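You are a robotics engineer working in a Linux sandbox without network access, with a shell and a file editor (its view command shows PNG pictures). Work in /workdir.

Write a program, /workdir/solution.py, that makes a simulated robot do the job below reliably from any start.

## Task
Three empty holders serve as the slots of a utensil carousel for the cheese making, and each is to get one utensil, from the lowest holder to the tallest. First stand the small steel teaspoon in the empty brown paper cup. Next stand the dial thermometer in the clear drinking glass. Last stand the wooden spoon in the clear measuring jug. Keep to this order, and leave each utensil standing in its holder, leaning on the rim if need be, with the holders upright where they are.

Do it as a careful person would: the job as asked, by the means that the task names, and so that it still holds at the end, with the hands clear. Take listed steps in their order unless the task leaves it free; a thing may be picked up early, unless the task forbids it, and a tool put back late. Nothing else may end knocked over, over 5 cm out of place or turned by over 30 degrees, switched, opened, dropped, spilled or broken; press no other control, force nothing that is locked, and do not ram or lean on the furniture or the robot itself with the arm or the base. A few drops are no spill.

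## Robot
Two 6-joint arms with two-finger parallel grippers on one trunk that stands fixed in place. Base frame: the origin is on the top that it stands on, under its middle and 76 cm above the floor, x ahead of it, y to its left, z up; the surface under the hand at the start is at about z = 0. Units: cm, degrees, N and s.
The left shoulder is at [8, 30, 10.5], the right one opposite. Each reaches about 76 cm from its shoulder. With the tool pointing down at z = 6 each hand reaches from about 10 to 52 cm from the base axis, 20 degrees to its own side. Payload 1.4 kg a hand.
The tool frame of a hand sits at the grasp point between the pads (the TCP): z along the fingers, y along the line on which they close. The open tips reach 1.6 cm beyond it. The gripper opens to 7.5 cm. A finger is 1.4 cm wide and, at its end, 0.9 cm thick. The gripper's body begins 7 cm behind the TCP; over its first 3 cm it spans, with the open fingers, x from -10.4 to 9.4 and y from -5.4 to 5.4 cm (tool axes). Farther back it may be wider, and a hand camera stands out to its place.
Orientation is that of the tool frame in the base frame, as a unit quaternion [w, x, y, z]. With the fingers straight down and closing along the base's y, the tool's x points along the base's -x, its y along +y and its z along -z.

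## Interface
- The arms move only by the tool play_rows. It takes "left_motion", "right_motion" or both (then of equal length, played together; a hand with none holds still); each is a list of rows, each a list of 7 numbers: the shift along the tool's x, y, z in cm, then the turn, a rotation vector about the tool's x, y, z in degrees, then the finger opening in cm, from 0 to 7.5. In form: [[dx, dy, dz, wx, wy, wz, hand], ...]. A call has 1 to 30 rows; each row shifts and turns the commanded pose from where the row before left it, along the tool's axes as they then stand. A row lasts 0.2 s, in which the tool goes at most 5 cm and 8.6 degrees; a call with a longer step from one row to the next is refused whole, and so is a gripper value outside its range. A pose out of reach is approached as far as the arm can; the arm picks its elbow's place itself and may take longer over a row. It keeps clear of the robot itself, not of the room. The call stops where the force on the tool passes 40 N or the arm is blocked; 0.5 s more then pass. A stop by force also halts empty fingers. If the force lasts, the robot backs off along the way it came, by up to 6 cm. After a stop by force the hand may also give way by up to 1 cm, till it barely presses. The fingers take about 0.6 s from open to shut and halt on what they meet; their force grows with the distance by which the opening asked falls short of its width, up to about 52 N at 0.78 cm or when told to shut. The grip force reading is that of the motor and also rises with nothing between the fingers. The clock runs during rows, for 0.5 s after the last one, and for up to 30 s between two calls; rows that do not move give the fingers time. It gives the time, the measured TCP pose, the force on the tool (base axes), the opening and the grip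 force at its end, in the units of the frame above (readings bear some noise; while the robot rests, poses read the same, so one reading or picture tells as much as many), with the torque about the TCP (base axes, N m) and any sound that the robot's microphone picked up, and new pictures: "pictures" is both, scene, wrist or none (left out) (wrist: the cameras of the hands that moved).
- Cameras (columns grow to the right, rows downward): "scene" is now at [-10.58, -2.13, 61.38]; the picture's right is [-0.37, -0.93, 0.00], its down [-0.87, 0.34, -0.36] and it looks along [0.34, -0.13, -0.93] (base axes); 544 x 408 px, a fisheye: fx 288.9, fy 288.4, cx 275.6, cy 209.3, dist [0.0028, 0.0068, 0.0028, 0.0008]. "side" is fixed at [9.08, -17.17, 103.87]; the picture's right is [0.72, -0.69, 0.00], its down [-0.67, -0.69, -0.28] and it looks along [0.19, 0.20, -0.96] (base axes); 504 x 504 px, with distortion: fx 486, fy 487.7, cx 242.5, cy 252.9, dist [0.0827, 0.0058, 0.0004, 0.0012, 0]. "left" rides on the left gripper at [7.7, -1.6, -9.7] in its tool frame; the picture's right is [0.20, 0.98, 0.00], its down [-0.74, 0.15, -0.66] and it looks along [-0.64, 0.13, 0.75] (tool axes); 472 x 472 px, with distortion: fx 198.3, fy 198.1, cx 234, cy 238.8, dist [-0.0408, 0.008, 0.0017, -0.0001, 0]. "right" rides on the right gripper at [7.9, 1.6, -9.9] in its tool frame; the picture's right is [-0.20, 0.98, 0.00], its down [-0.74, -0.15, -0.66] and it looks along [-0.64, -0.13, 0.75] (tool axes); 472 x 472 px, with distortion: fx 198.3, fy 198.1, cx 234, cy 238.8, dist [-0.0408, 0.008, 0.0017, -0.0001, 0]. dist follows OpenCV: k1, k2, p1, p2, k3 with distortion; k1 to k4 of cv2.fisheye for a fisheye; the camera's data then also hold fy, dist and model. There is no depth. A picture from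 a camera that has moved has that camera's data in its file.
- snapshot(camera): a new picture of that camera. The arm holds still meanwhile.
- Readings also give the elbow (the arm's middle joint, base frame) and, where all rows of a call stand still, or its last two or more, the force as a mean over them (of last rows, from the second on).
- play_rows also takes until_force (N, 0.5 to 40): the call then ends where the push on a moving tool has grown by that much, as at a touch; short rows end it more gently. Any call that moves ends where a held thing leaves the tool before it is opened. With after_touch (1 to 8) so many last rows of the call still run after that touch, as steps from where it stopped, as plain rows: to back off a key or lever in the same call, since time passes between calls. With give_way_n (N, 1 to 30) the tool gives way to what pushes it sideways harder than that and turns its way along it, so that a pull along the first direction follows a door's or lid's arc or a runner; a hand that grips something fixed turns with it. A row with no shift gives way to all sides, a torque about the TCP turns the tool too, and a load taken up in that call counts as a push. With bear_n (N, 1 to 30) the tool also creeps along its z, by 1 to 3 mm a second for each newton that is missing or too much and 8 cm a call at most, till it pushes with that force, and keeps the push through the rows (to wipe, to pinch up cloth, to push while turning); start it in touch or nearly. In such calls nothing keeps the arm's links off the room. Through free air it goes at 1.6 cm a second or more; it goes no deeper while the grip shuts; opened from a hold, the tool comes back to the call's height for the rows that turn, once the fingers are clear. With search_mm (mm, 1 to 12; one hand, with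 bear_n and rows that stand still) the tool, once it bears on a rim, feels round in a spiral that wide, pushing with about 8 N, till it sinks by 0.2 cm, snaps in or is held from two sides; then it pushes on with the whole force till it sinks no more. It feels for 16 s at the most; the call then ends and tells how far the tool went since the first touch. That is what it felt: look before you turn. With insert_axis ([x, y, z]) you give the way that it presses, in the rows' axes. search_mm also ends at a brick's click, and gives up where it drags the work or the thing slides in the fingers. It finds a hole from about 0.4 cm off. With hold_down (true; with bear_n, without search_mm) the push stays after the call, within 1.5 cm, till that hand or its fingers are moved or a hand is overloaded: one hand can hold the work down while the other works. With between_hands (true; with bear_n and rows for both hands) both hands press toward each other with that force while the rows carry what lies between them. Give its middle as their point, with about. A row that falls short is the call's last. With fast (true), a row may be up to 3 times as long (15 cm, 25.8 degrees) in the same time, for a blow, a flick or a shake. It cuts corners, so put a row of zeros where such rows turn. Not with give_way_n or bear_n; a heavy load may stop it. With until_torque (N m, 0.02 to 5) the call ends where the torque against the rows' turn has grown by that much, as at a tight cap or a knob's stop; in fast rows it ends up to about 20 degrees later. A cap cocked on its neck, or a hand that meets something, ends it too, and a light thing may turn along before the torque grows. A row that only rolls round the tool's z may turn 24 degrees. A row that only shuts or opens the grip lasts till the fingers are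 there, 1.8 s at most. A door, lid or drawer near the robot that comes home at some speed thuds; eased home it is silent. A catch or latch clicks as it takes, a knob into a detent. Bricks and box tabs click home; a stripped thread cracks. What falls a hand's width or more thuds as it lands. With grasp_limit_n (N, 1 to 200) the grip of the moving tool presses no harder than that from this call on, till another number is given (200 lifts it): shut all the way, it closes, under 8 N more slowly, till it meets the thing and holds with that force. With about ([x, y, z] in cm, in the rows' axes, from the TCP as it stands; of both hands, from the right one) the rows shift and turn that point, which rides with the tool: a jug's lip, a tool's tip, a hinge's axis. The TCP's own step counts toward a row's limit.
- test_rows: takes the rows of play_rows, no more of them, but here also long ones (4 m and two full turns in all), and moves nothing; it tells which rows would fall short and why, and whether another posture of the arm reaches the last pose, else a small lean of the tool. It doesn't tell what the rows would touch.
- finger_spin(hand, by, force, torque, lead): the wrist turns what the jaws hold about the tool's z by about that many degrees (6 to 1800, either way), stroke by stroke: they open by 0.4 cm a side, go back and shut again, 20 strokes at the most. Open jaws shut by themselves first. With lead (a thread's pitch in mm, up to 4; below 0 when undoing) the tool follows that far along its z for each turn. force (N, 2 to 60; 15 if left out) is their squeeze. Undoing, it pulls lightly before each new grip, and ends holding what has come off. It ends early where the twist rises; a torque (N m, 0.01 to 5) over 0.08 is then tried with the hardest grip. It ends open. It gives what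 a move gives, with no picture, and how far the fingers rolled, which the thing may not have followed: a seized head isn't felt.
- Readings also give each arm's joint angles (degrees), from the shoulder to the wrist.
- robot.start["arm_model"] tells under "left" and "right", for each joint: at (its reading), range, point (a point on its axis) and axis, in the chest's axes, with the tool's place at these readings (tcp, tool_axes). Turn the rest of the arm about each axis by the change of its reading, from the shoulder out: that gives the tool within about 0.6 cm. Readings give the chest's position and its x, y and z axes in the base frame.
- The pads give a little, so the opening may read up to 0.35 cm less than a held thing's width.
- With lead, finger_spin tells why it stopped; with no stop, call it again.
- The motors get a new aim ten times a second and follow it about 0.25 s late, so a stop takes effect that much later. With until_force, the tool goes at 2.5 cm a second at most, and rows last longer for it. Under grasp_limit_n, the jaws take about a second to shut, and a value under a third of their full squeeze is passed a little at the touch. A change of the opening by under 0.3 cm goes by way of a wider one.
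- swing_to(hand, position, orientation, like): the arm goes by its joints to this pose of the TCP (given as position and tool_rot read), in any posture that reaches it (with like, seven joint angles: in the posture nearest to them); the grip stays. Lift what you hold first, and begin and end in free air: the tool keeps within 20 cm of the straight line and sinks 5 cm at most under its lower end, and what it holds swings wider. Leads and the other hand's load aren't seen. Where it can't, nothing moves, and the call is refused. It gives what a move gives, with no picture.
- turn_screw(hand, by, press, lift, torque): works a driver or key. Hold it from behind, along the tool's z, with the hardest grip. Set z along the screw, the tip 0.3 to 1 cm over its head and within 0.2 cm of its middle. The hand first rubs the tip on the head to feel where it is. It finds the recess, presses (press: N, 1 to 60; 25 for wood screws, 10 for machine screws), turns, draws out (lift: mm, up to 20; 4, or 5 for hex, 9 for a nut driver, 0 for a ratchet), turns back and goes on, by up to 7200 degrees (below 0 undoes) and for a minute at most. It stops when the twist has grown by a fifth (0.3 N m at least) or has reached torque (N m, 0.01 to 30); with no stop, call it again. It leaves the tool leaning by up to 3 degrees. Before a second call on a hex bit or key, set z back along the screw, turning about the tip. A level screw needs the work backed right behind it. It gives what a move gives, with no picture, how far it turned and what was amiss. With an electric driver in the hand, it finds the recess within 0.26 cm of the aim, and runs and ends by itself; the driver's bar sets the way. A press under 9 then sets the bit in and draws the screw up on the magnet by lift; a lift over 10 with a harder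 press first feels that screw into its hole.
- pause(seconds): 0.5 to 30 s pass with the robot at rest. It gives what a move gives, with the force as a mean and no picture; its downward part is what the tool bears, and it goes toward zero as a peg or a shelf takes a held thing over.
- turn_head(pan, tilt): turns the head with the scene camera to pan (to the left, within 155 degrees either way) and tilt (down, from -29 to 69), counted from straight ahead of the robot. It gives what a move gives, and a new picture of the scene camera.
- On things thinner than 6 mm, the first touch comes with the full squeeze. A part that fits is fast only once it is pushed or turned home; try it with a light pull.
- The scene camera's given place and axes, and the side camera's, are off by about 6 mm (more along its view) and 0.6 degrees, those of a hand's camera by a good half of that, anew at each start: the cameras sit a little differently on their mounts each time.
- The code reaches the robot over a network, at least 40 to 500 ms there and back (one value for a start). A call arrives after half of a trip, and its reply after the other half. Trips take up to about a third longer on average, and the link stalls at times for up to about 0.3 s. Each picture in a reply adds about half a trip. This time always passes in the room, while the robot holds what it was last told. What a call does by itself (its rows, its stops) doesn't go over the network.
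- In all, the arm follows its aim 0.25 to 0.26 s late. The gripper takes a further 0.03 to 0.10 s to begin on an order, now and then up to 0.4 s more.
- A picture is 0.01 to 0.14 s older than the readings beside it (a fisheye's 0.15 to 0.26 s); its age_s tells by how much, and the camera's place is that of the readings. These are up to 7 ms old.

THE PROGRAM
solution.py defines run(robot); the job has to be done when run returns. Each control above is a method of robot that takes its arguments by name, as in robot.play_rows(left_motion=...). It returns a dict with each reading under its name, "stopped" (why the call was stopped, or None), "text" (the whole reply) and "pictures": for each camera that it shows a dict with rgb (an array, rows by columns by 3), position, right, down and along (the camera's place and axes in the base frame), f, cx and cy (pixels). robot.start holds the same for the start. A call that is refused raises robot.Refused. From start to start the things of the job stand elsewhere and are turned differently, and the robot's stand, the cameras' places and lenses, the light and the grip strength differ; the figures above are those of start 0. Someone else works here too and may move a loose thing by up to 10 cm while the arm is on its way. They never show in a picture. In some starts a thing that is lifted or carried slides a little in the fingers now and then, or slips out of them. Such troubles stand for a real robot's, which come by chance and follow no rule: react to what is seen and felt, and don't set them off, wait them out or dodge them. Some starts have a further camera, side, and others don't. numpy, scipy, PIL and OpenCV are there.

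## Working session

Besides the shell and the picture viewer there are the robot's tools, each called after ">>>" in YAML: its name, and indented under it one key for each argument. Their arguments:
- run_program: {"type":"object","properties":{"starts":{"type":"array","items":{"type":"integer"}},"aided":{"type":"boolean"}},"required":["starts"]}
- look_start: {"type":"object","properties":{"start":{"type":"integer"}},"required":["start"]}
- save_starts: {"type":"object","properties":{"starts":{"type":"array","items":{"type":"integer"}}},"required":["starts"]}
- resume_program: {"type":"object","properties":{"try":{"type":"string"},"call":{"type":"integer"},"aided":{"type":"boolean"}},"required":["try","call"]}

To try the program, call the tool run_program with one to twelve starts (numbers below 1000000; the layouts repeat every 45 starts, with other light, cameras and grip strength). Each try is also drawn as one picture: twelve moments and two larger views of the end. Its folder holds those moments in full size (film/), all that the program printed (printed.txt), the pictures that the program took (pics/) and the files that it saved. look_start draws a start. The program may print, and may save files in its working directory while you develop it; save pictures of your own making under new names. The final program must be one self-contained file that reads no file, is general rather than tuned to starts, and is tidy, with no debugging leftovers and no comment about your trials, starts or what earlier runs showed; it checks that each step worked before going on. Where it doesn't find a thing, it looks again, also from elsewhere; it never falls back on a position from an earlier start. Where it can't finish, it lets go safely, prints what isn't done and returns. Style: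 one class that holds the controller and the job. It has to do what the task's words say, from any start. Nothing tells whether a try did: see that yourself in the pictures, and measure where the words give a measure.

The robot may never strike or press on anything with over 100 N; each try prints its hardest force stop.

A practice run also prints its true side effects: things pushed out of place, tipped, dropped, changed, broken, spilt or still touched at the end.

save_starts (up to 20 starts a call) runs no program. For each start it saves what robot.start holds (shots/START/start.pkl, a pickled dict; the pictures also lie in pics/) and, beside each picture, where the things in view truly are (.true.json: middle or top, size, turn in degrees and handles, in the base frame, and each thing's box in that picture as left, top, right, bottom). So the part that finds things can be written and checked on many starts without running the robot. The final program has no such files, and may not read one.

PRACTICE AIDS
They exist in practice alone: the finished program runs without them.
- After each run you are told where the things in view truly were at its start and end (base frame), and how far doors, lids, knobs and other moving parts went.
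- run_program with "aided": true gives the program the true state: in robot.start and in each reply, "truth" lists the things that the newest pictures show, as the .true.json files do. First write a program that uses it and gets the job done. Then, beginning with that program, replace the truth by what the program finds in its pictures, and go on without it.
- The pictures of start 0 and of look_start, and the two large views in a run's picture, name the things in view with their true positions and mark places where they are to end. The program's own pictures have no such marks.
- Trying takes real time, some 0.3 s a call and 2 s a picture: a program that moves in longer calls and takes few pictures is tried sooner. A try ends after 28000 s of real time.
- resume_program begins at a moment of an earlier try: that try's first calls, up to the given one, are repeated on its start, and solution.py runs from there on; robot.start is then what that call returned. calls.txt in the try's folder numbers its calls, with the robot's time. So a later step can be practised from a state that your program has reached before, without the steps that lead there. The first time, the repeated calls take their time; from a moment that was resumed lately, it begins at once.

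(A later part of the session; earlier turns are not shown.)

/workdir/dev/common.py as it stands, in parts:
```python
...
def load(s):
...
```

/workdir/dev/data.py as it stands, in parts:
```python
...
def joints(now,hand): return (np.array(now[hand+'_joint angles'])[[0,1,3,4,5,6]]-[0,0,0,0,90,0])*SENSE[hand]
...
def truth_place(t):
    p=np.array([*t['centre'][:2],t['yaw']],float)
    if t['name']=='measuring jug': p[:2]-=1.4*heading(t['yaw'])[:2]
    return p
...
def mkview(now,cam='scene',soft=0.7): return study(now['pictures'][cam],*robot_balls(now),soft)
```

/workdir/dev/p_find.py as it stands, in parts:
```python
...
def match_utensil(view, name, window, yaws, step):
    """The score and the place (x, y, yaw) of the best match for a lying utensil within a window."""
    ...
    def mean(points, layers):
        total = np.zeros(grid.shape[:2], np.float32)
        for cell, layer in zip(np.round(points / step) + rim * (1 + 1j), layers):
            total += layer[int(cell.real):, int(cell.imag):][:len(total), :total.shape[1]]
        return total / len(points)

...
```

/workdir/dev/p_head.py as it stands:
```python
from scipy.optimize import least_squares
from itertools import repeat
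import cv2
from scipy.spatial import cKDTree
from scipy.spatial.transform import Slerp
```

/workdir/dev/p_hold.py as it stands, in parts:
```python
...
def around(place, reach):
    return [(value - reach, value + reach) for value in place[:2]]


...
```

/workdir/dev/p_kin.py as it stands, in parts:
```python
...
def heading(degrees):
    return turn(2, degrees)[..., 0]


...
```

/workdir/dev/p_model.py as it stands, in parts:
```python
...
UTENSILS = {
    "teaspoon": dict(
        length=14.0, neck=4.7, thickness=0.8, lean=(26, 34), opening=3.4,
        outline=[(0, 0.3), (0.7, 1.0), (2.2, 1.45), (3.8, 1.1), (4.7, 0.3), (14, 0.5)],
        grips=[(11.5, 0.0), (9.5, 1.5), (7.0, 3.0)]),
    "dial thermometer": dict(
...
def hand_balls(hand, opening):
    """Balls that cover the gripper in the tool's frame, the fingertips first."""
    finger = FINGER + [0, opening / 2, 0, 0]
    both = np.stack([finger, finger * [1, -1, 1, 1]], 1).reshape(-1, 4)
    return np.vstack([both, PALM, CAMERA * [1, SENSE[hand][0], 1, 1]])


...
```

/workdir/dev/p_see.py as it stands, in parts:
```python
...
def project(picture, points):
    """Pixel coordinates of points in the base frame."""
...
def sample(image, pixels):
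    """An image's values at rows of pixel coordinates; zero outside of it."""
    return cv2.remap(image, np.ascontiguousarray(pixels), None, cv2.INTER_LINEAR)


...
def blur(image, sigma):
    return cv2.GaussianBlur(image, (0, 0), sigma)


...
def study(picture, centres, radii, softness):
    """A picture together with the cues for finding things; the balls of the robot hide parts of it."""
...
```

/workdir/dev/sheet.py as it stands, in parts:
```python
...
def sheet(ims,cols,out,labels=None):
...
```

```bash
cd /workdir/dev; cat data.py ev2.py mock.py plan_test.py common.py show.py sheet.py; ls ../runs ../shots | head -50
```

```text
from common import *
import cv2, time, sys
exec(''.join(open('/workdir/dev/'+f).read() for f in ['p_head.py','p_kin.py','p_model.py','p_looks.py','p_see.py','p_find.py','p_hold.py','p_cal.py']))
np.set_printoptions(precision=2,suppress=True,linewidth=200)
def joints(now,hand): return (np.array(now[hand+'_joint angles'])[[0,1,3,4,5,6]]-[0,0,0,0,90,0])*SENSE[hand]
def robot_balls(now):
    parts=[arm_balls(h,joints(now,h),hand_balls(h,now[h+'_grip_width'])) for h in HANDS]
    C=[p[0] for p in parts]; R=[p[1] for p in parts]
    c,r=stand_balls(); C.append(c); R.append(r)
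    return np.vstack(C),np.concatenate(R)
def truth_place(t):
    p=np.array([*t['centre'][:2],t['yaw']],float)
    if t['name']=='measuring jug': p[:2]-=1.4*heading(t['yaw'])[:2]
    return p
def cases(kind='all'):
    if kind in('all','shots'):
        for s in sorted(int(x) for x in os.listdir('/workdir/shots')):
            d,T,A=load(s); yield f's{s}',d,T
    if kind in('all','logs'):
        for f in sorted(glob.glob('/workdir/runs/*/log.pkl')):
            if f.split('/')[3]<'007': continue
            for i,e in enumerate(pickle.load(open(f,'rb'))):
                if e['tag']=='survey' and 'truth' in e['scene']:
                    yield f.split('/')[3][1:].replace('_start','_')+f'.{i}',e['scene'],{t['name']:t for t in e['scene']['truth']}
def mkview(now,cam='scene',soft=0.7): return study(now['pictures'][cam],*robot_balls(now),soft)
from data import *
import data
from multiprocessing import Pool
cv2.setNumThreads(1)
def one(c):
    n,d,T=c; e=mount_error(study(d['pictures']['scene'],np.zeros((0,3)),np.zeros(0),0.7)); v=remounted(mkview(d),e); out=[]
    for name in list(UTENSILS)+list(HOLDERS):
        if name not in T: continue
        tp=truth_place(T[name])
        if name in UTENSILS: L=UTENSILS[name]['length']; P=np.r_[tp[:2],0.5]+np.linspace(-L/2,L/2,20)[:,None]*heading(tp[2])
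        else: sp=HOLDERS[name]; P=cone_points(tp,sp['foot'],sp['rim'],sp['height'],2)
        vis=sample(v['shown'],project(v,P[None])).mean(); t0=time.time()
        s,p=locate(v,name); er=p-tp; er[2]=(er[2]+180)%360-180
        if name in HOLDERS and 'jug' not in name: er[2]=0
        out.append((n,name,vis,s,*er,data.last_handle.max() if 'jug' in name else 0,tp[2],time.time()-t0))
    return out
if __name__=='__main__':
    with Pool(2) as p: R=[r for o in p.imap(one,cases(sys.argv[1])) for r in o]
    pickle.dump(R,open('ev2.pkl','wb'))
    for name in list(UTENSILS)+list(HOLDERS):
        r=[x for x in R if x[1]==name]; A=np.array([x[2:] for x in r]); ok=(np.hypot(A[:,2],A[:,3])<2.5)&((abs(A[:,4])<8)|(name in HOLDERS)); g=A[:,0]>0.9
        print(name,len(r),'ok',ok.sum(),'scores',np.percentile(A[g&ok,1],[0,5,50]),'err',A[g&ok,2:5].mean(0),A[g&ok,2:5].std(0),'t %.1f'%A[:,-1].mean(),'wrong',[(x[0],round(float(x[2]),1),round(float(x[3]),2)) for x,o in zip(r,ok) if not o])
    print([(x[0],int(x[6]),int(x[8]),round(float(x[7]),2)) for x in R if 'jug' in x[1] and x[2]>0.8 and abs(x[6])>15]); print(np.percentile([x[7] for x in R if 'jug' in x[1] and x[2]>.8 and abs(x[6])<=15],[0,10,50]))
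from common import *
import time,sys,io,contextlib
src=''.join(open(f).read() for f in ['p_head.py','p_kin.py','p_model.py','p_job.py','p_aided.py'])
exec(src)
np.set_printoptions(precision=1,suppress=True,linewidth=200)
class Mock:
    def __init__(s,n):
        d,T,A=load(n); s.start=dict(d,truth=A); s.st=dict(s.start); s.rows=0; s.worst=99; s.jump=0
    def play_rows(s,left_motion=None,right_motion=None,**k):
        s.st=dict(s.st)
        for h,rows in(('left',left_motion),('right',right_motion)):
            if rows is None: continue
            assert len(rows)<=30
            p=np.array(s.st[h+'_position'],float); w,x,y,z=s.st[h+'_tool_rot']; R=Rotation.from_quat([x,y,z,w]).as_matrix()
            q0=inverse(h,p,R)[0]
            for r in rows:
                assert np.linalg.norm(r[:3])<=5 and np.linalg.norm(r[3:6])<=8.6,r
                p=p+R@r[:3]; R=R@Rotation.from_rotvec(r[3:6],degrees=True).as_matrix(); s.rows+=1
                q,m=inverse(h,p,R); s.worst=min(s.worst,m); s.jump=max(s.jump,np.abs(q-q0).max()); q0=q
                if k.get('until_force') and p[2]<1.5: break
            x,y,z,w=Rotation.from_matrix(R).as_quat()
            s.st[h+'_position']=p; s.st[h+'_tool_rot']=[w,x,y,z]; s.st[h+'_joint angles']=np.insert(q*SENSE[h]+[0,0,0,0,90,0],2,0); s.st[h+'_grip_width']=rows[-1][6]
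        return s.st
    def snapshot(s,**k): return s.st
    turn_head=snapshot
if __name__=='__main__':
  for n in ([int(a) for a in sys.argv[1:]] or range(45)):
    m=Mock(n); j=Job(m); t0=time.time(); f=io.StringIO(); err=''
    try:
        with contextlib.redirect_stdout(f): j.do()
    except Exception as e:
        import traceback; err=repr(e)+str([x.name+str(x.lineno) for x in traceback.extract_tb(e.__traceback__)])
    print(n,m.rows,round(m.worst,1),round(m.jump,1),round(time.time()-t0),err,flush=True)
from common import *
import time,sys
exec(open('p_head.py').read()+open('p_kin.py').read()+open('p_model.py').read()+open('p_job.py').read())
np.set_printoptions(precision=1,suppress=True,linewidth=200)
class R: pass
def set_truth(j,T,A):
    for n in list(UTENSILS)+list(HOLDERS):
        t=T[n]; j.where[n]=np.array([*t['centre'][:2],t['yaw']],float)
    j.where['measuring jug'][:2]-=1.4*heading(T['measuring jug']['yaw'])[:2]
    P=[]
    for t in A:
        if t['name'] in j.where or 'size' not in t: continue
        sx,sy,sz=t['size']; g=np.mgrid[-sx/2:sx/2+.1:2,-sy/2:sy/2+.1:2,0:1].reshape(3,-1).T
        if abs(sx-sy)<0.5: g=g[np.hypot(g[:,0],g[:,1])<sx/2+0.3]
        g=g@turn(2,t['yaw']).T+[*t['centre'][:2],0]
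        for z in np.arange(t['foot_top_z'][1],0,-2): P.append(g+z*UP)
    j.clutter=np.vstack(P)
if __name__=='__main__':
  for s in range(45):
    d,T,A=load(s); r=R(); r.start=d; j=Job(r); set_truth(j,T,A)
    for h in HANDS:
        q=PARK*[-SENSE[h][0],1,1,1,1,1]*SENSE[h]+[0,0,0,0,90,0]; d[h+'_joint angles']=np.insert(q,2,0)
    o=f'{s:2d}'
    for n,hn in STEPS:
        t0=time.time(); c,(h,g,_),pl=j.choose(n,hn)
        tilt=np.degrees(np.arcsin(g[1][0,2])); side=np.sign(g[1][0,0])
        o+=f' | {h[0]}{"+" if side>0 else "-"} d{-(g[0]+g[1][:,2]*1.3)[0]:4.1f} t{tilt:3.0f} c{c:4.1f} {np.array(j.debug)} {"" if pl is None else pl} {time.time()-t0:.1f}s'
        u=unit(np.array([-0.6,0,-1])); j.standing[n]=(j.where[hn]*[1,1,0]+[-2.5,0,1.2],utensil_frame(u))
    print(o,flush=True)
import pickle, json, glob, os, numpy as np
def load(s):
    d=pickle.load(open(f'/workdir/shots/{s}/start.pkl','rb'))
    T={}
    allt=[]
    for f in sorted(glob.glob(f'/workdir/shots/{s}/pics/*.true.json')):
        for t in json.load(open(f))['things']:
            if not any(t['name']==u['name'] and t['centre']==u['centre'] for u in allt):
                allt.append(t)
            T.setdefault(t['name'],t)
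    return d,T,allt
from data import *
from sheet import sheet
want=sys.argv[1:]; ims=[]; lab=[]
for n,d,T in cases():
    if n in want:
        im=d['pictures']['scene']['rgb'].copy()
        for name in list(UTENSILS)+list(HOLDERS):
            if name in T: cv2.circle(im,tuple(int(x) for x in project(d['pictures']['scene'],[*T[name]['centre'][:2],0])),2,(0,255,0),-1)
        ims.append(im); lab.append(n)
sheet(ims,3,'/workdir/view/a.png',lab)
import sys; sys.path.insert(0,'/workdir/dev')
from common import *
import cv2
def sheet(ims,cols,out,labels=None):
    h=max(i.shape[0] for i in ims); w=max(i.shape[1] for i in ims)
    rows=(len(ims)+cols-1)//cols
    S=np.zeros((rows*h,cols*w,3),np.uint8)
    for k,i in enumerate(ims):
        i=np.ascontiguousarray(i).copy()
        if i.ndim==2: i=np.dstack([i]*3)
        if labels: cv2.putText(i,str(labels[k]),(4,16),cv2.FONT_HERSHEY_SIMPLEX,0.55,(0,255,255),2)
        S[k//cols*h:k//cols*h+i.shape[0],k%cols*w:k%cols*w+i.shape[1]]=i
    cv2.imwrite(out,S[...,::-1])
if __name__=='__main__':
    cam=sys.argv[1]; ss=[int(a) for a in sys.argv[3:]]
    sheet([load(s)[0]['pictures'][cam]['rgb'] for s in ss],3,sys.argv[2],ss)
../runs:
004_start0
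005_start0
005_start3
006_start0
006_start3
007_start0
007_start3
008_start0
008_start1
008_start4
008_start5
008_start6

../shots:
0
1
10
11
12
13
14
15
16
17
18
19
2
20
21
22
23
24
25
26
27
28
29
3
30
31
32
33
34
35
36
37
38
39
4
```

```bash
cd /workdir/dev; mkdir -p ../view; cat > v1.py <<'E'
from data import *
from sheet import sheet
L=pickle.load(open(f'/workdir/runs/{sys.argv[1]}/log.pkl','rb'))
print([(i,e['tag'],e.get('hand'),e.get('name','')[:4]) for i,e in enumerate(L)])
ims=[];lab=[]
for i in map(int,sys.argv[2:]):
    e=L[i]; P=e['scene']['pictures']
    for c in P:
        ims.append(P[c]['rgb']); lab.append(f'{i} {e["tag"]} {c}')
sheet(ims,4,'/workdir/view/a.png',lab)
im=cv2.imread('/workdir/view/a.png'); s=1600/im.shape[1]; cv2.imwrite('/workdir/view/a.png',cv2.resize(im,None,fx=s,fy=s,interpolation=cv2.INTER_AREA))
E
python v1.py 008_start1 3 4 5 6 7 8
```

```text
[(0, 'survey', None, ''), (1, 'survey', None, ''), (2, 'survey', None, ''), (3, 'high', 'right', 'teas'), (4, 'hover', 'right', 'teas'), (5, 'lifted', 'right', 'teas'), (6, 'over', 'right', 'teas'), (7, 'in', 'right', 'teas'), (8, 'clear', 'right', 'teas'), (9, 'high', 'left', 'dial'), (10, 'high', 'left', 'dial'), (11, 'high', 'left', 'dial'), (12, 'high', 'left', 'dial'), (13, 'hover', 'left', 'dial'), (14, 'lifted', 'left', 'dial'), (15, 'over', 'left', 'dial'), (16, 'in', 'left', 'dial'), (17, 'clear', 'left', 'dial'), (18, 'high', 'left', 'wood'), (19, 'hover', 'left', 'wood'), (20, 'lifted', 'left', 'wood'), (21, 'over', 'left', 'wood'), (22, 'in', 'left', 'wood'), (23, 'clear', 'left', 'wood')]
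```

View /workdir/view/a.png

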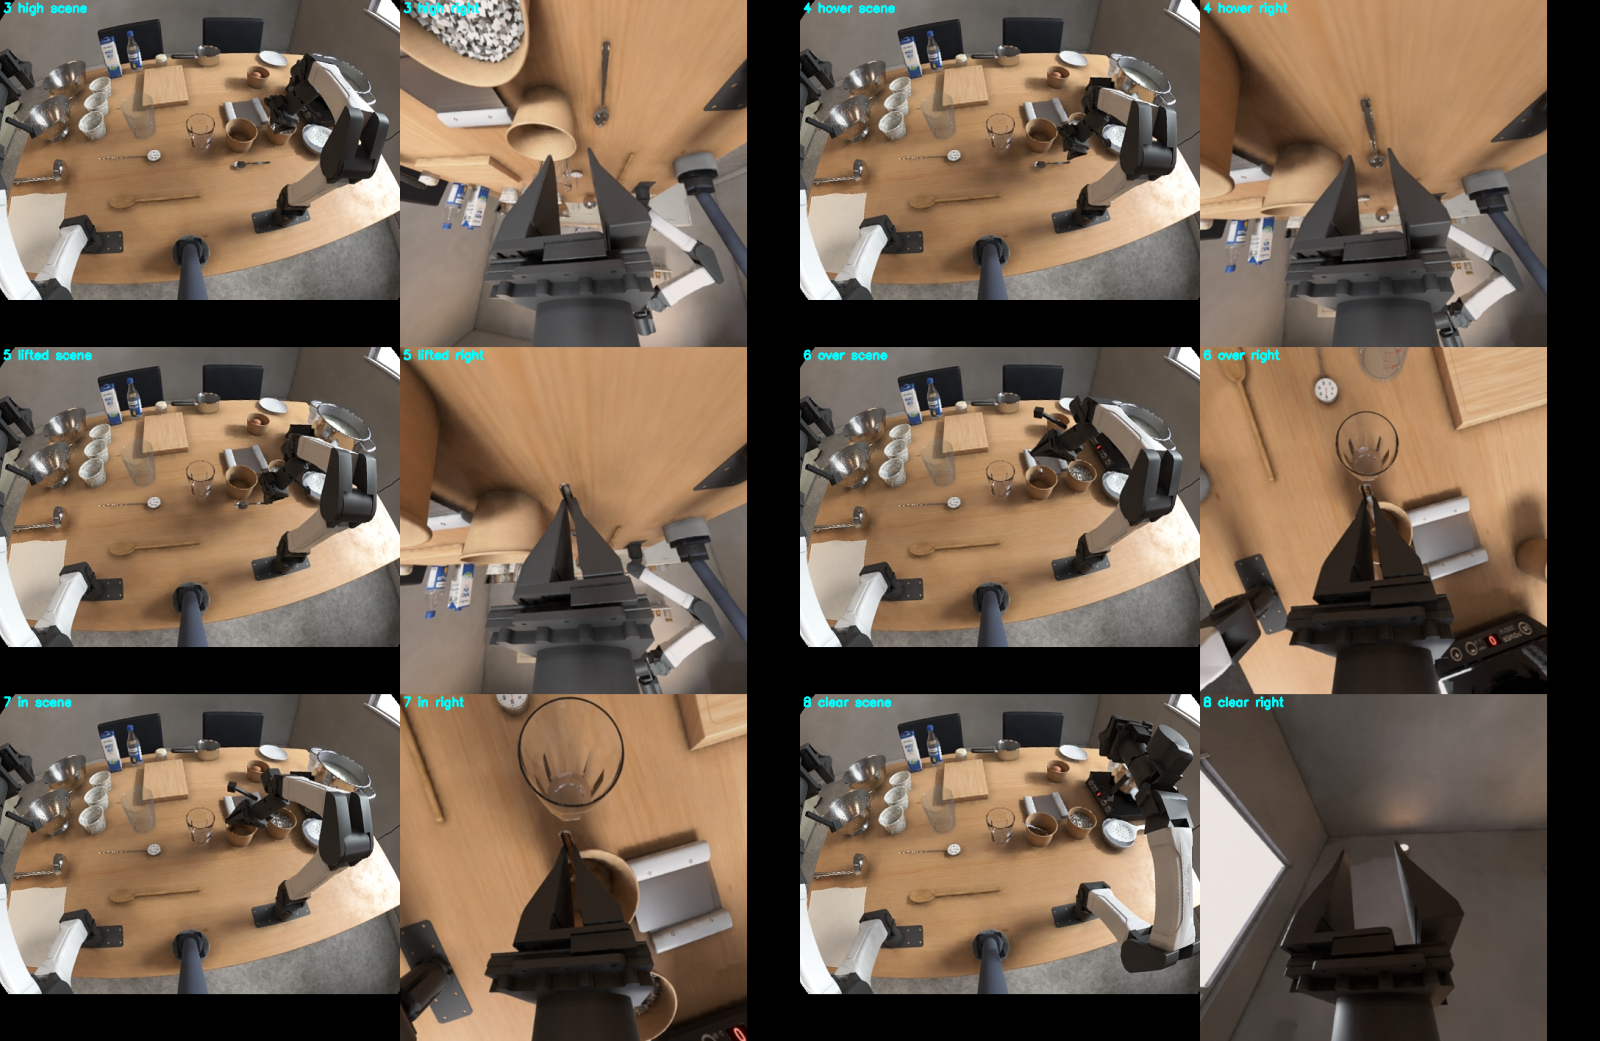

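```bash
cd /workdir/dev; python v1.py 008_start1 12 13 15 17 18 19 21 23 >/dev/null
```

```text
(no output)
```

View /workdir/view/a.png

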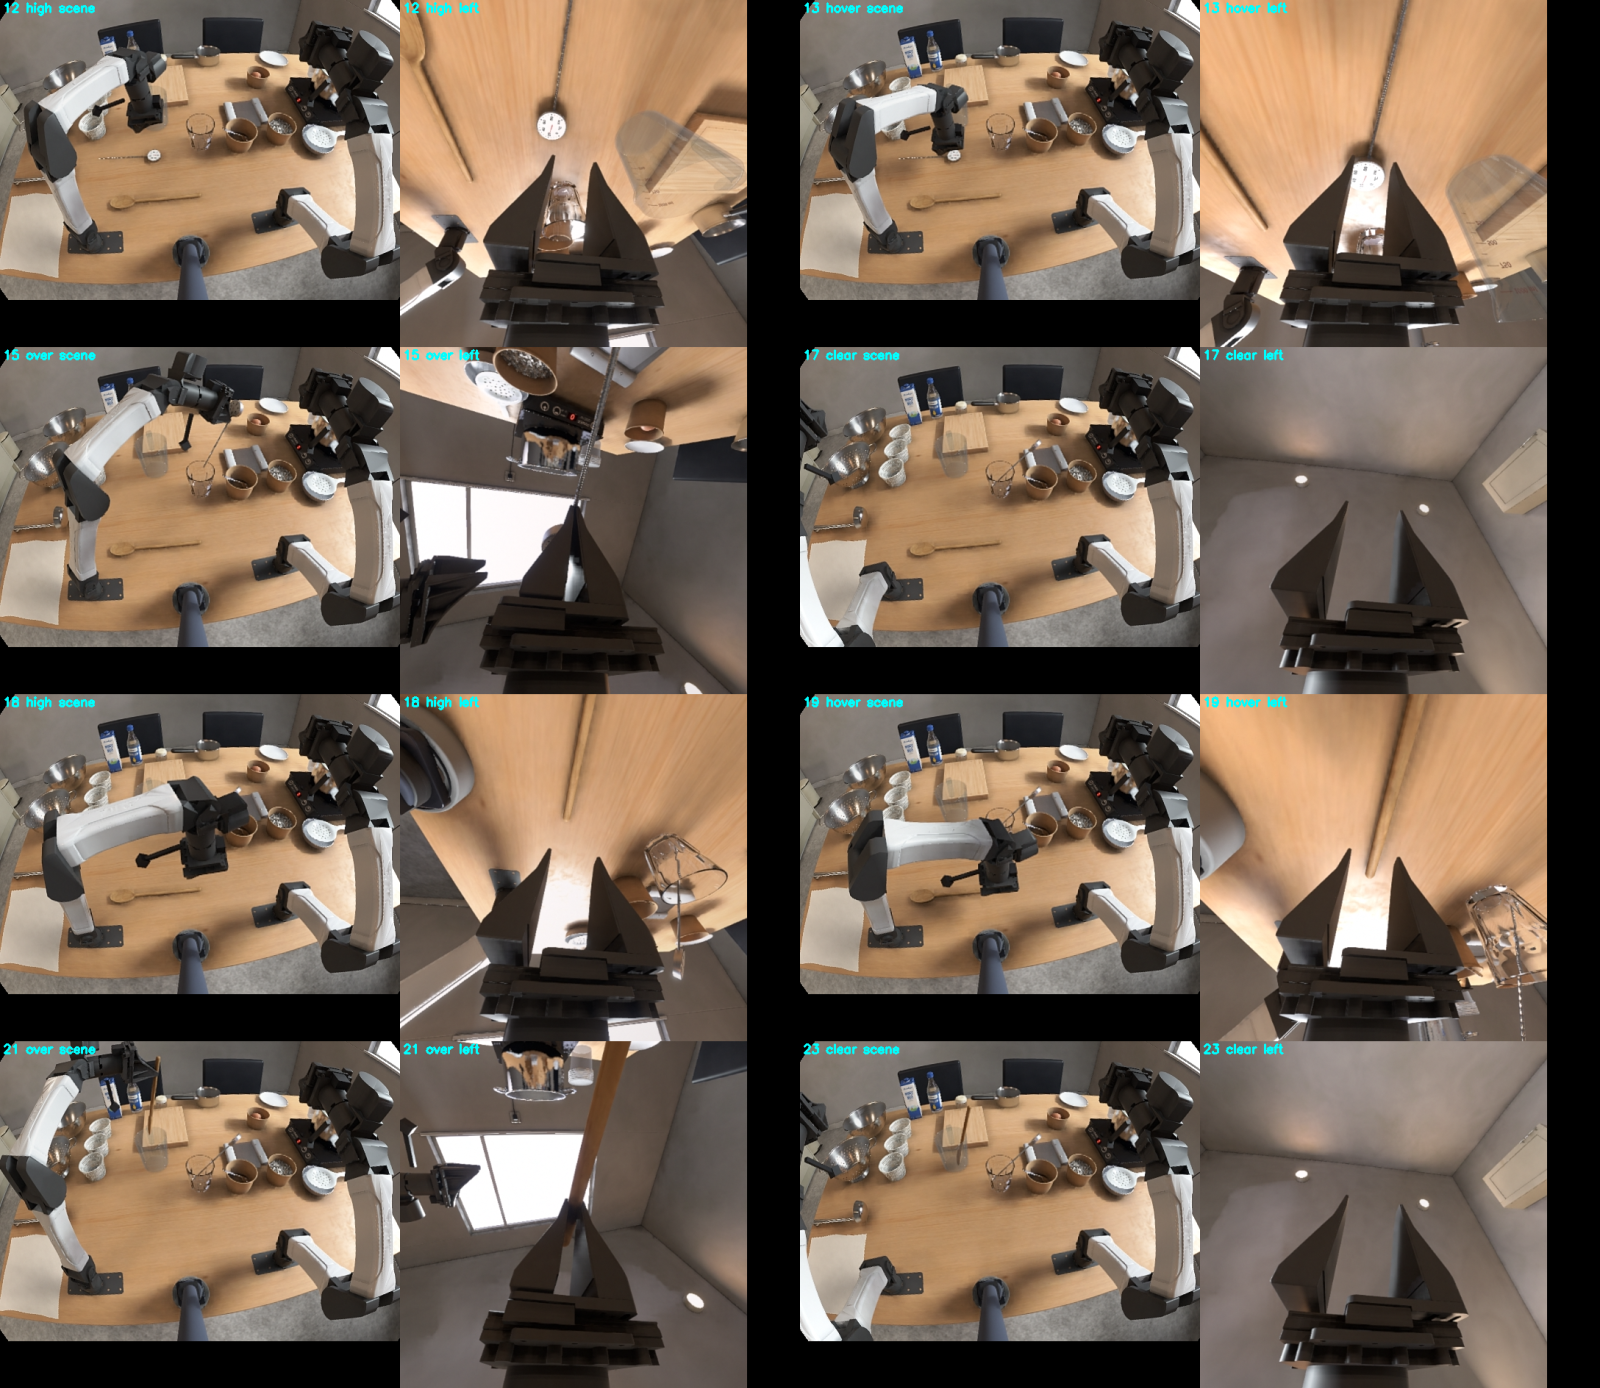

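```bash
cd /workdir/dev; cat t4.py | head -40; cat > w1.py <<'E'
from data import *
from sheet import sheet
def shrunk(p,k):
    rgb=cv2.resize(p['rgb'],None,fx=k,fy=k,interpolation=cv2.INTER_AREA)
    return dict(p,rgb=rgb,f=p['f']*k,fy=p.get('fy',p['f'])*k,cx=p['cx']*k,cy=p['cy']*k)
ims=[];lab=[]
for f in sorted(glob.glob('/workdir/runs/00[78]*/log.pkl')):
    L=pickle.load(open(f,'rb'))
    for i,e in enumerate(L):
        if e['tag'] not in('high','hover'): continue
        now=e['scene']; h=e['hand']; name=e['name']; T={t['name']:t for t in now['truth']}
        if name not in T: continue
        p=now['pictures'][h]; k=min(1,5.5*p['position'][2]/p['f'])
        q=joints(now,h); hb=hand_balls(h,now[h+'_grip_width'])[:-3]
        pos=np.array(now[h+'_position']); w,x,y,z=now[h+'_tool_rot']; R=Rotation.from_quat([x,y,z,w]).as_matrix()
        t0=time.time()
        v=study(shrunk(p,k),pos+hb[:,:3]@R.T,hb[:,3],0.7)
        tp=truth_place(T[name])
        s,pl=match_utensil(v,name,around(tp,3.0),tp[2]+np.arange(-10,10.1,1),0.15)
        Ln=UTENSILS[name]['length']; P=np.r_[tp[:2],0.5]+np.linspace(-Ln/2,Ln/2,20)[:,None]*heading(tp[2])
        vis=sample(v['shown'],project(v,P[None])).mean()
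        # offsets at the tool
        d=heading(tp[2]); g=(pos-np.r_[tp[:2],0])@d
        off=np.r_[pl[:2],0]+g*heading(pl[2])-np.r_[tp[:2],0]-g*d
        print(f.split('/')[3],i,e['tag'],h[0],name[:4],'vis %.2f s %.2f along %.2f lat %.2f yaw %.1f t %.2f'%(vis,s,off@d,np.cross(d,off)[2],pl[2]-tp[2],time.time()-t0))
        im=(p['rgb']*cv2.resize(0.5+0.5*v['shown'],p['rgb'].shape[1::-1])[...,None]).astype(np.uint8)
        al,ha=np.transpose(UTENSILS[name]['outline'])
        for sg in(1,-1):
            Q=np.r_[pl[:2],0.8]+(Ln/2-al)[:,None]*heading(pl[2])+sg*ha[:,None]*heading(pl[2]+90)
            Q=np.vstack([np.linspace(a,b,6) for a,b in zip(Q,Q[1:])])
            cv2.polylines(im,[np.int32(project(p,Q))],False,(0,255,0))
        ims.append(cv2.resize(im,(260,260),interpolation=cv2.INTER_AREA)); lab.append(f'{f.split("/")[3][2:]} {i}')
sheet(ims[:36],6,'/workdir/view/a.png',lab)
E
export OMP_NUM_THREADS=1; python w1.py
```

```text
from common import *
import sys
exec(open('p_head.py').read()+open('p_kin.py').read()+open('p_model.py').read())
np.set_printoptions(precision=1,suppress=True,linewidth=200)
def true_line(t):
    L=UTENSILS[t['name']]['length']; c=np.array(t['centre'],float)
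    # tilt = angle of the thing's z from vertical; pitch from height span
    span=t['foot_top_z'][1]-t['foot_top_z'][0]
    return c,span
for r in sys.argv[1:]:
    L=pickle.load(open(f'/workdir/runs/{r}/log.pkl','rb'))
    for e in L:
        if e.get('held') and e['tag'] in ('lifted','over','in'):
            s=e['scene']; h=e['hand']; name,(off,ax)=e['held']
            t=[t for t in s['truth'] if t['name']==name]
            if not t: continue
            t=t[0]
            w,x,y,z=s[h+'_tool_rot']; R=Rotation.from_quat([x,y,z,w]).as_matrix(); p=np.array(s[h+'_position'])
            F=R@ax.T; end=p-F@off; Ln=UTENSILS[name]['length']; mid=end-F[:,0]*Ln/2
            err=np.array(t['centre'])-mid
            print(r[-7:],name[:4],h[0],e['tag'][:4],'d%.0f'%-off[0],'w',s[h+'_grip_width'],'mid err(ut frame)',err@F,'yaw %.0f/%.0f'%(t['yaw'],np.degrees(np.arctan2(F[1,0],F[0,0]))),'tilt %.0f/%.0f'%(t['tilt'],np.degrees(np.arccos(-F[2,2]))),'z',t['foot_top_z'],'%.1f %.1f'%(end[2],end[2]-F[2,0]*Ln))
007_start0 1 hover r teas vis 1.00 s 0.99 along 0.13 lat 0.89 yaw -3.0 t 0.18
007_start0 8 hover l dial vis 0.71 s 1.04 along 0.06 lat -0.33 yaw -3.0 t 0.36
007_start0 15 hover l wood vis 0.60 s 0.64 along -2.35 lat 0.03 yaw -3.0 t 0.44
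007_start3 1 hover r teas vis 1.00 s 1.35 along 0.82 lat -0.91 yaw -1.0 t 0.17
007_start3 8 hover l dial vis 1.00 s -0.22 along 0.30 lat -0.70 yaw 1.0 t 0.30
007_start3 15 hover l wood vis 0.55 s 0.37 along 2.06 lat 0.96 yaw 2.0 t 0.42
008_start0 3 high r teas vis 1.00 s 1.36 along -0.04 lat 1.15 yaw -3.0 t 0.18
008_start0 4 hover r teas vis 0.90 s 1.22 along 0.42 lat 0.85 yaw -3.0 t 0.16
008_start0 9 high l dial vis 0.70 s 1.34 along -0.06 lat -0.50 yaw -3.0 t 0.34
008_start0 10 hover l dial vis 0.80 s 1.19 along 0.21 lat -0.32 yaw -3.0 t 0.28
008_start0 15 high l wood vis 0.75 s 0.84 along -2.61 lat -0.01 yaw -4.0 t 0.40
008_start0 16 hover l wood vis 0.60 s 0.65 along -2.35 lat 0.04 yaw -3.0 t 0.39
008_start1 3 high r teas vis 1.00 s 1.31 along -0.59 lat 0.15 yaw -3.0 t 0.24
008_start1 4 hover r teas vis 1.00 s 1.10 along -1.34 lat 0.47 yaw -4.0 t 0.15
008_start1 9 high l dial vis 0.80 s 1.21 along 0.67 lat 0.94 yaw -1.0 t 0.32
008_start1 10 high l dial vis 0.60 s 1.01 along 0.70 lat 0.70 yaw -1.0 t 0.31
008_start1 11 high l dial vis 0.97 s 1.48 along -0.11 lat 1.13 yaw -1.0 t 0.31
008_start1 12 high l dial vis 0.75 s 1.10 along 0.53 lat 0.76 yaw -1.0 t 0.32
008_start1 13 hover l dial vis 0.75 s 0.71 along -0.00 lat 0.00 yaw 0.0 t 0.29
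008_start1 18 high l wood vis 0.55 s 0.50 along 1.66 lat -0.42 yaw 1.0 t 0.41
008_start1 19 hover l wood vis 0.60 s 0.33 along 2.73 lat -0.95 yaw 1.0 t 0.37
008_start4 3 high r teas vis 0.80 s 0.93 along 0.14 lat 2.14 yaw 4.0 t 0.17
008_start4 4 hover r teas vis 0.97 s 0.59 along -0.60 lat 1.08 yaw 10.0 t 0.15
008_start4 7 high r teas vis 0.80 s 0.57 along 1.24 lat 1.46 yaw 8.0 t 0.17
008_start4 8 hover r teas vis 1.00 s 0.75 along 0.24 lat 0.24 yaw 8.0 t 0.15
008_start4 11 high r teas vis 0.75 s 0.70 along 1.11 lat 1.54 yaw 5.0 t 0.18
008_start4 12 hover r teas vis 1.00 s 1.20 along 1.40 lat 1.86 yaw 4.0 t 0.16
008_start4 17 high l dial vis 1.00 s 1.22 along 0.75 lat 0.55 yaw -1.0 t 0.31
008_start4 18 hover l dial vis 1.00 s 0.25 along 0.45 lat 0.15 yaw 0.0 t 0.27
008_start4 23 high r wood vis 0.40 s 0.40 along 1.91 lat 1.33 yaw 5.0 t 0.38
008_start4 24 hover r wood vis 0.55 s 0.60 along -0.03 lat 1.37 yaw 4.0 t 0.36
008_start5 3 high r teas vis 0.90 s 1.10 along 0.09 lat -0.55 yaw 2.0 t 0.18
008_start5 4 hover r teas vis 1.00 s 0.99 along 0.31 lat -0.48 yaw 1.0 t 0.16
008_start5 9 high l dial vis 0.75 s 1.28 along 0.08 lat -0.53 yaw -4.0 t 0.30
008_start5 10 hover l dial vis 0.75 s 0.88 along -0.38 lat -0.66 yaw -4.0 t 0.28
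008_start5 15 high l wood vis 0.80 s 0.94 along -2.03 lat -0.51 yaw -3.0 t 0.40
008_start5 16 hover l wood vis 0.65 s 0.64 along -2.47 lat -0.40 yaw -3.0 t 0.39
008_start6 3 high r teas vis 1.00 s 1.50 along 2.12 lat -0.10 yaw 2.0 t 0.17
008_start6 4 hover r teas vis 1.00 s 0.87 along 2.87 lat 0.09 yaw -1.0 t 0.15
008_start6 9 high l dial vis 0.95 s 0.83 along -0.54 lat -0.72 yaw 2.0 t 0.31
008_start6 10 hover l dial vis 1.00 s -0.25 along -0.61 lat -0.24 yaw 2.0 t 0.30
008_start6 15 high l wood vis 0.65 s 0.71 along 0.16 lat -0.45 yaw 3.0 t 0.45
008_start6 16 hover l wood vis 0.60 s 0.66 along -1.44 lat -0.16 yaw 3.0 t 0.38
```

View /workdir/view/a.png

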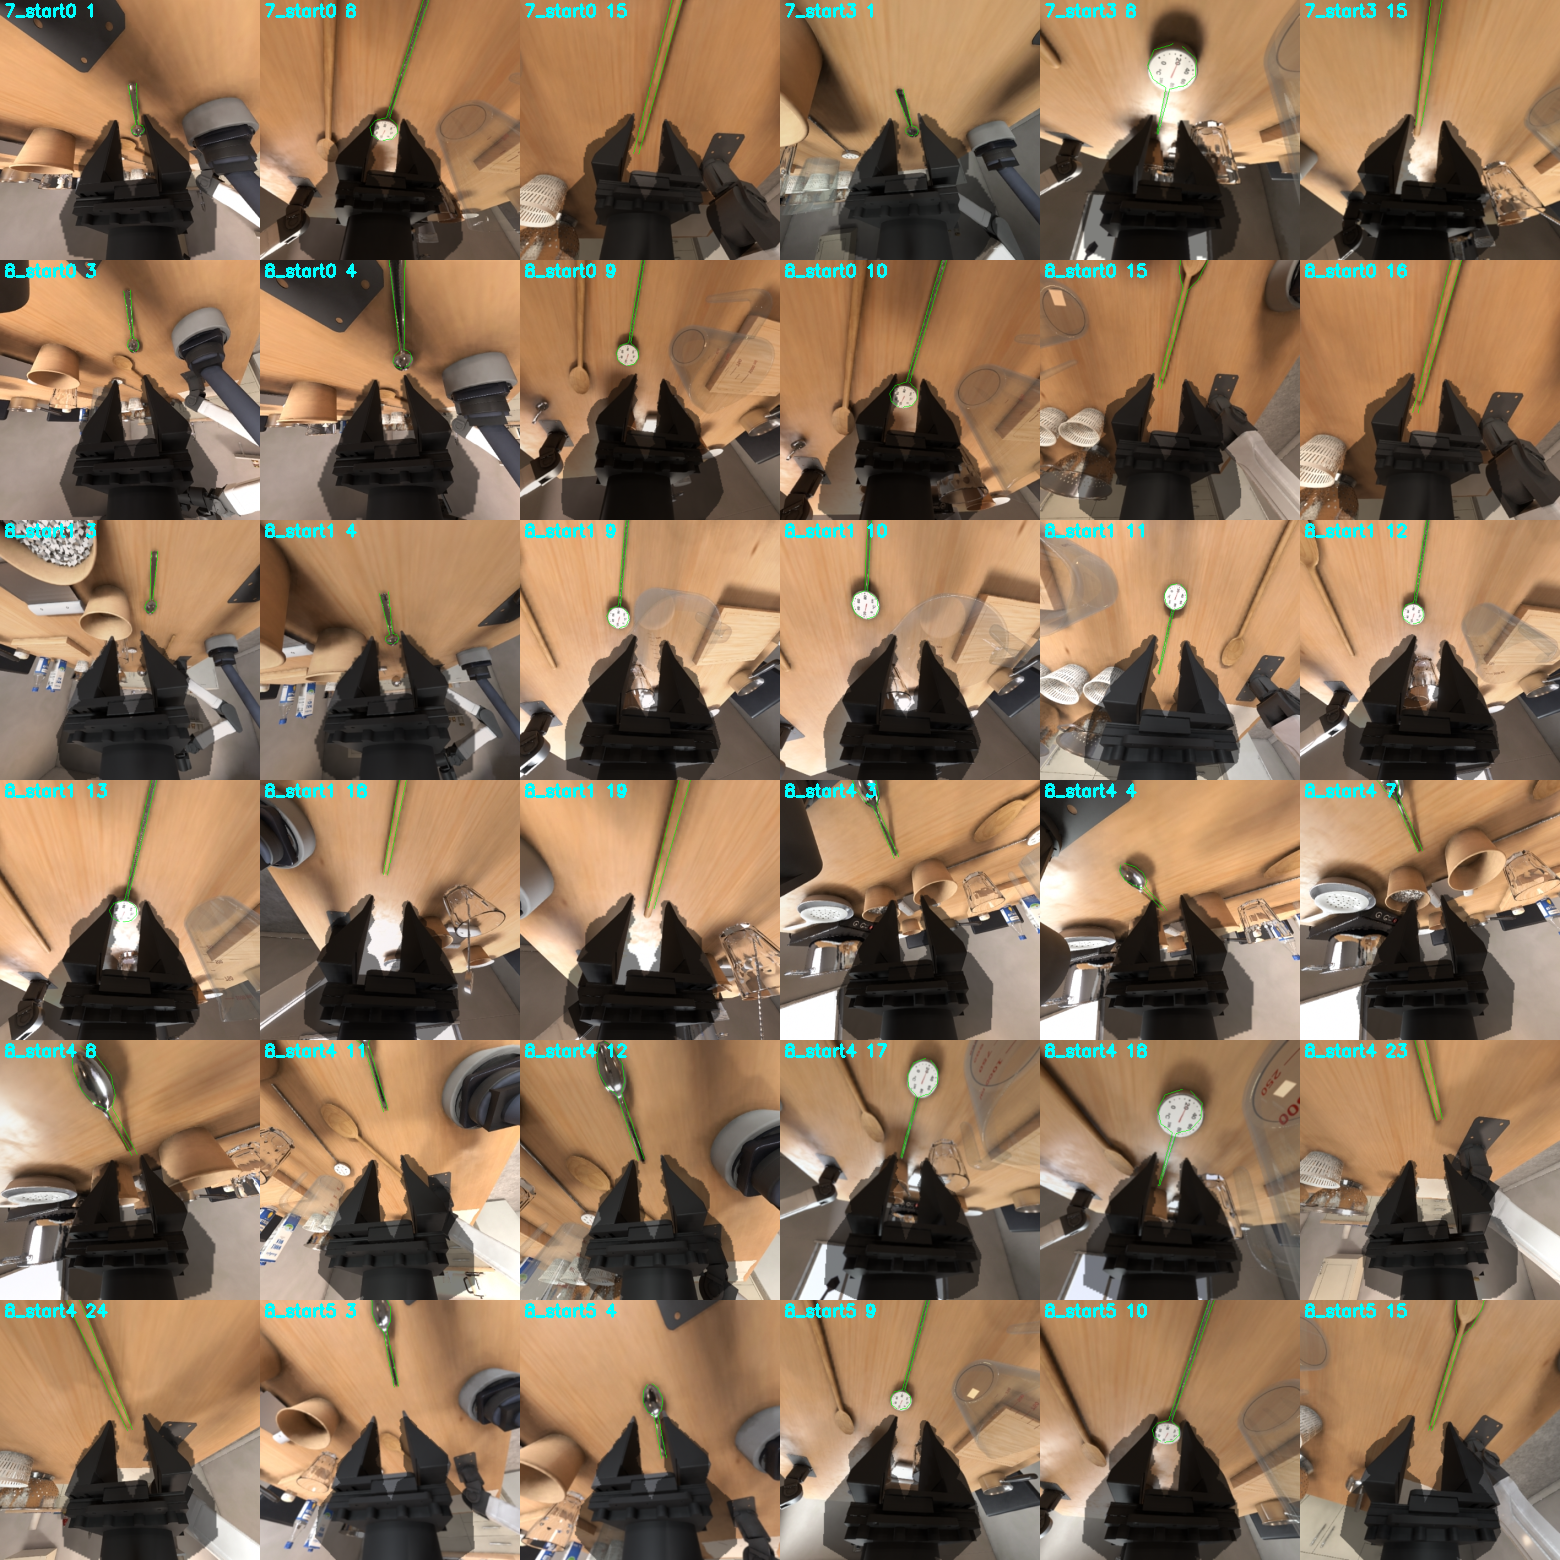

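```bash
cd /workdir/dev; cat > c1.py <<'E'
from data import *
from sheet import sheet
ims=[];lab=[]
def change(a,b):
    both=cv2.erode(a['shown']*b['shown'],np.ones((7,7)))
    d=b['logs']-a['logs']
    w=blur(both,5)+1e-3
    d=d-blur(d*both[...,None],5)/w[...,None]
    return np.sqrt((d**2).mean(2))*both, np.abs(d[...,0]-d[...,2])*both, both
for r in sys.argv[1:]:
    L=pickle.load(open(f'/workdir/runs/{r}/log.pkl','rb'))
    for i,e in enumerate(L):
        now=e['scene']
        if e['tag'] in('survey','clear','laid'): ref=mkview(now); continue
        if e['tag'] in('lifted',): continue
        v=mkview(now); c,t,both=change(ref,v)
        im=(now['pictures']['scene']['rgb']*(0.15+0.25*both[...,None])).astype(float)
        im[...,1]+=np.clip(c/0.15,0,1)*255; im[...,0]+=np.clip(t/0.15,0,1)*255
        ims.append(np.uint8(np.clip(im,0,255))[40:340,60:460]); lab.append(f'{r[-1]} {i} {e["tag"]}')
sheet(ims[:16],4,'/workdir/view/a.png',lab)
E
python c1.py 008_start1
```

```text
(no output)
```

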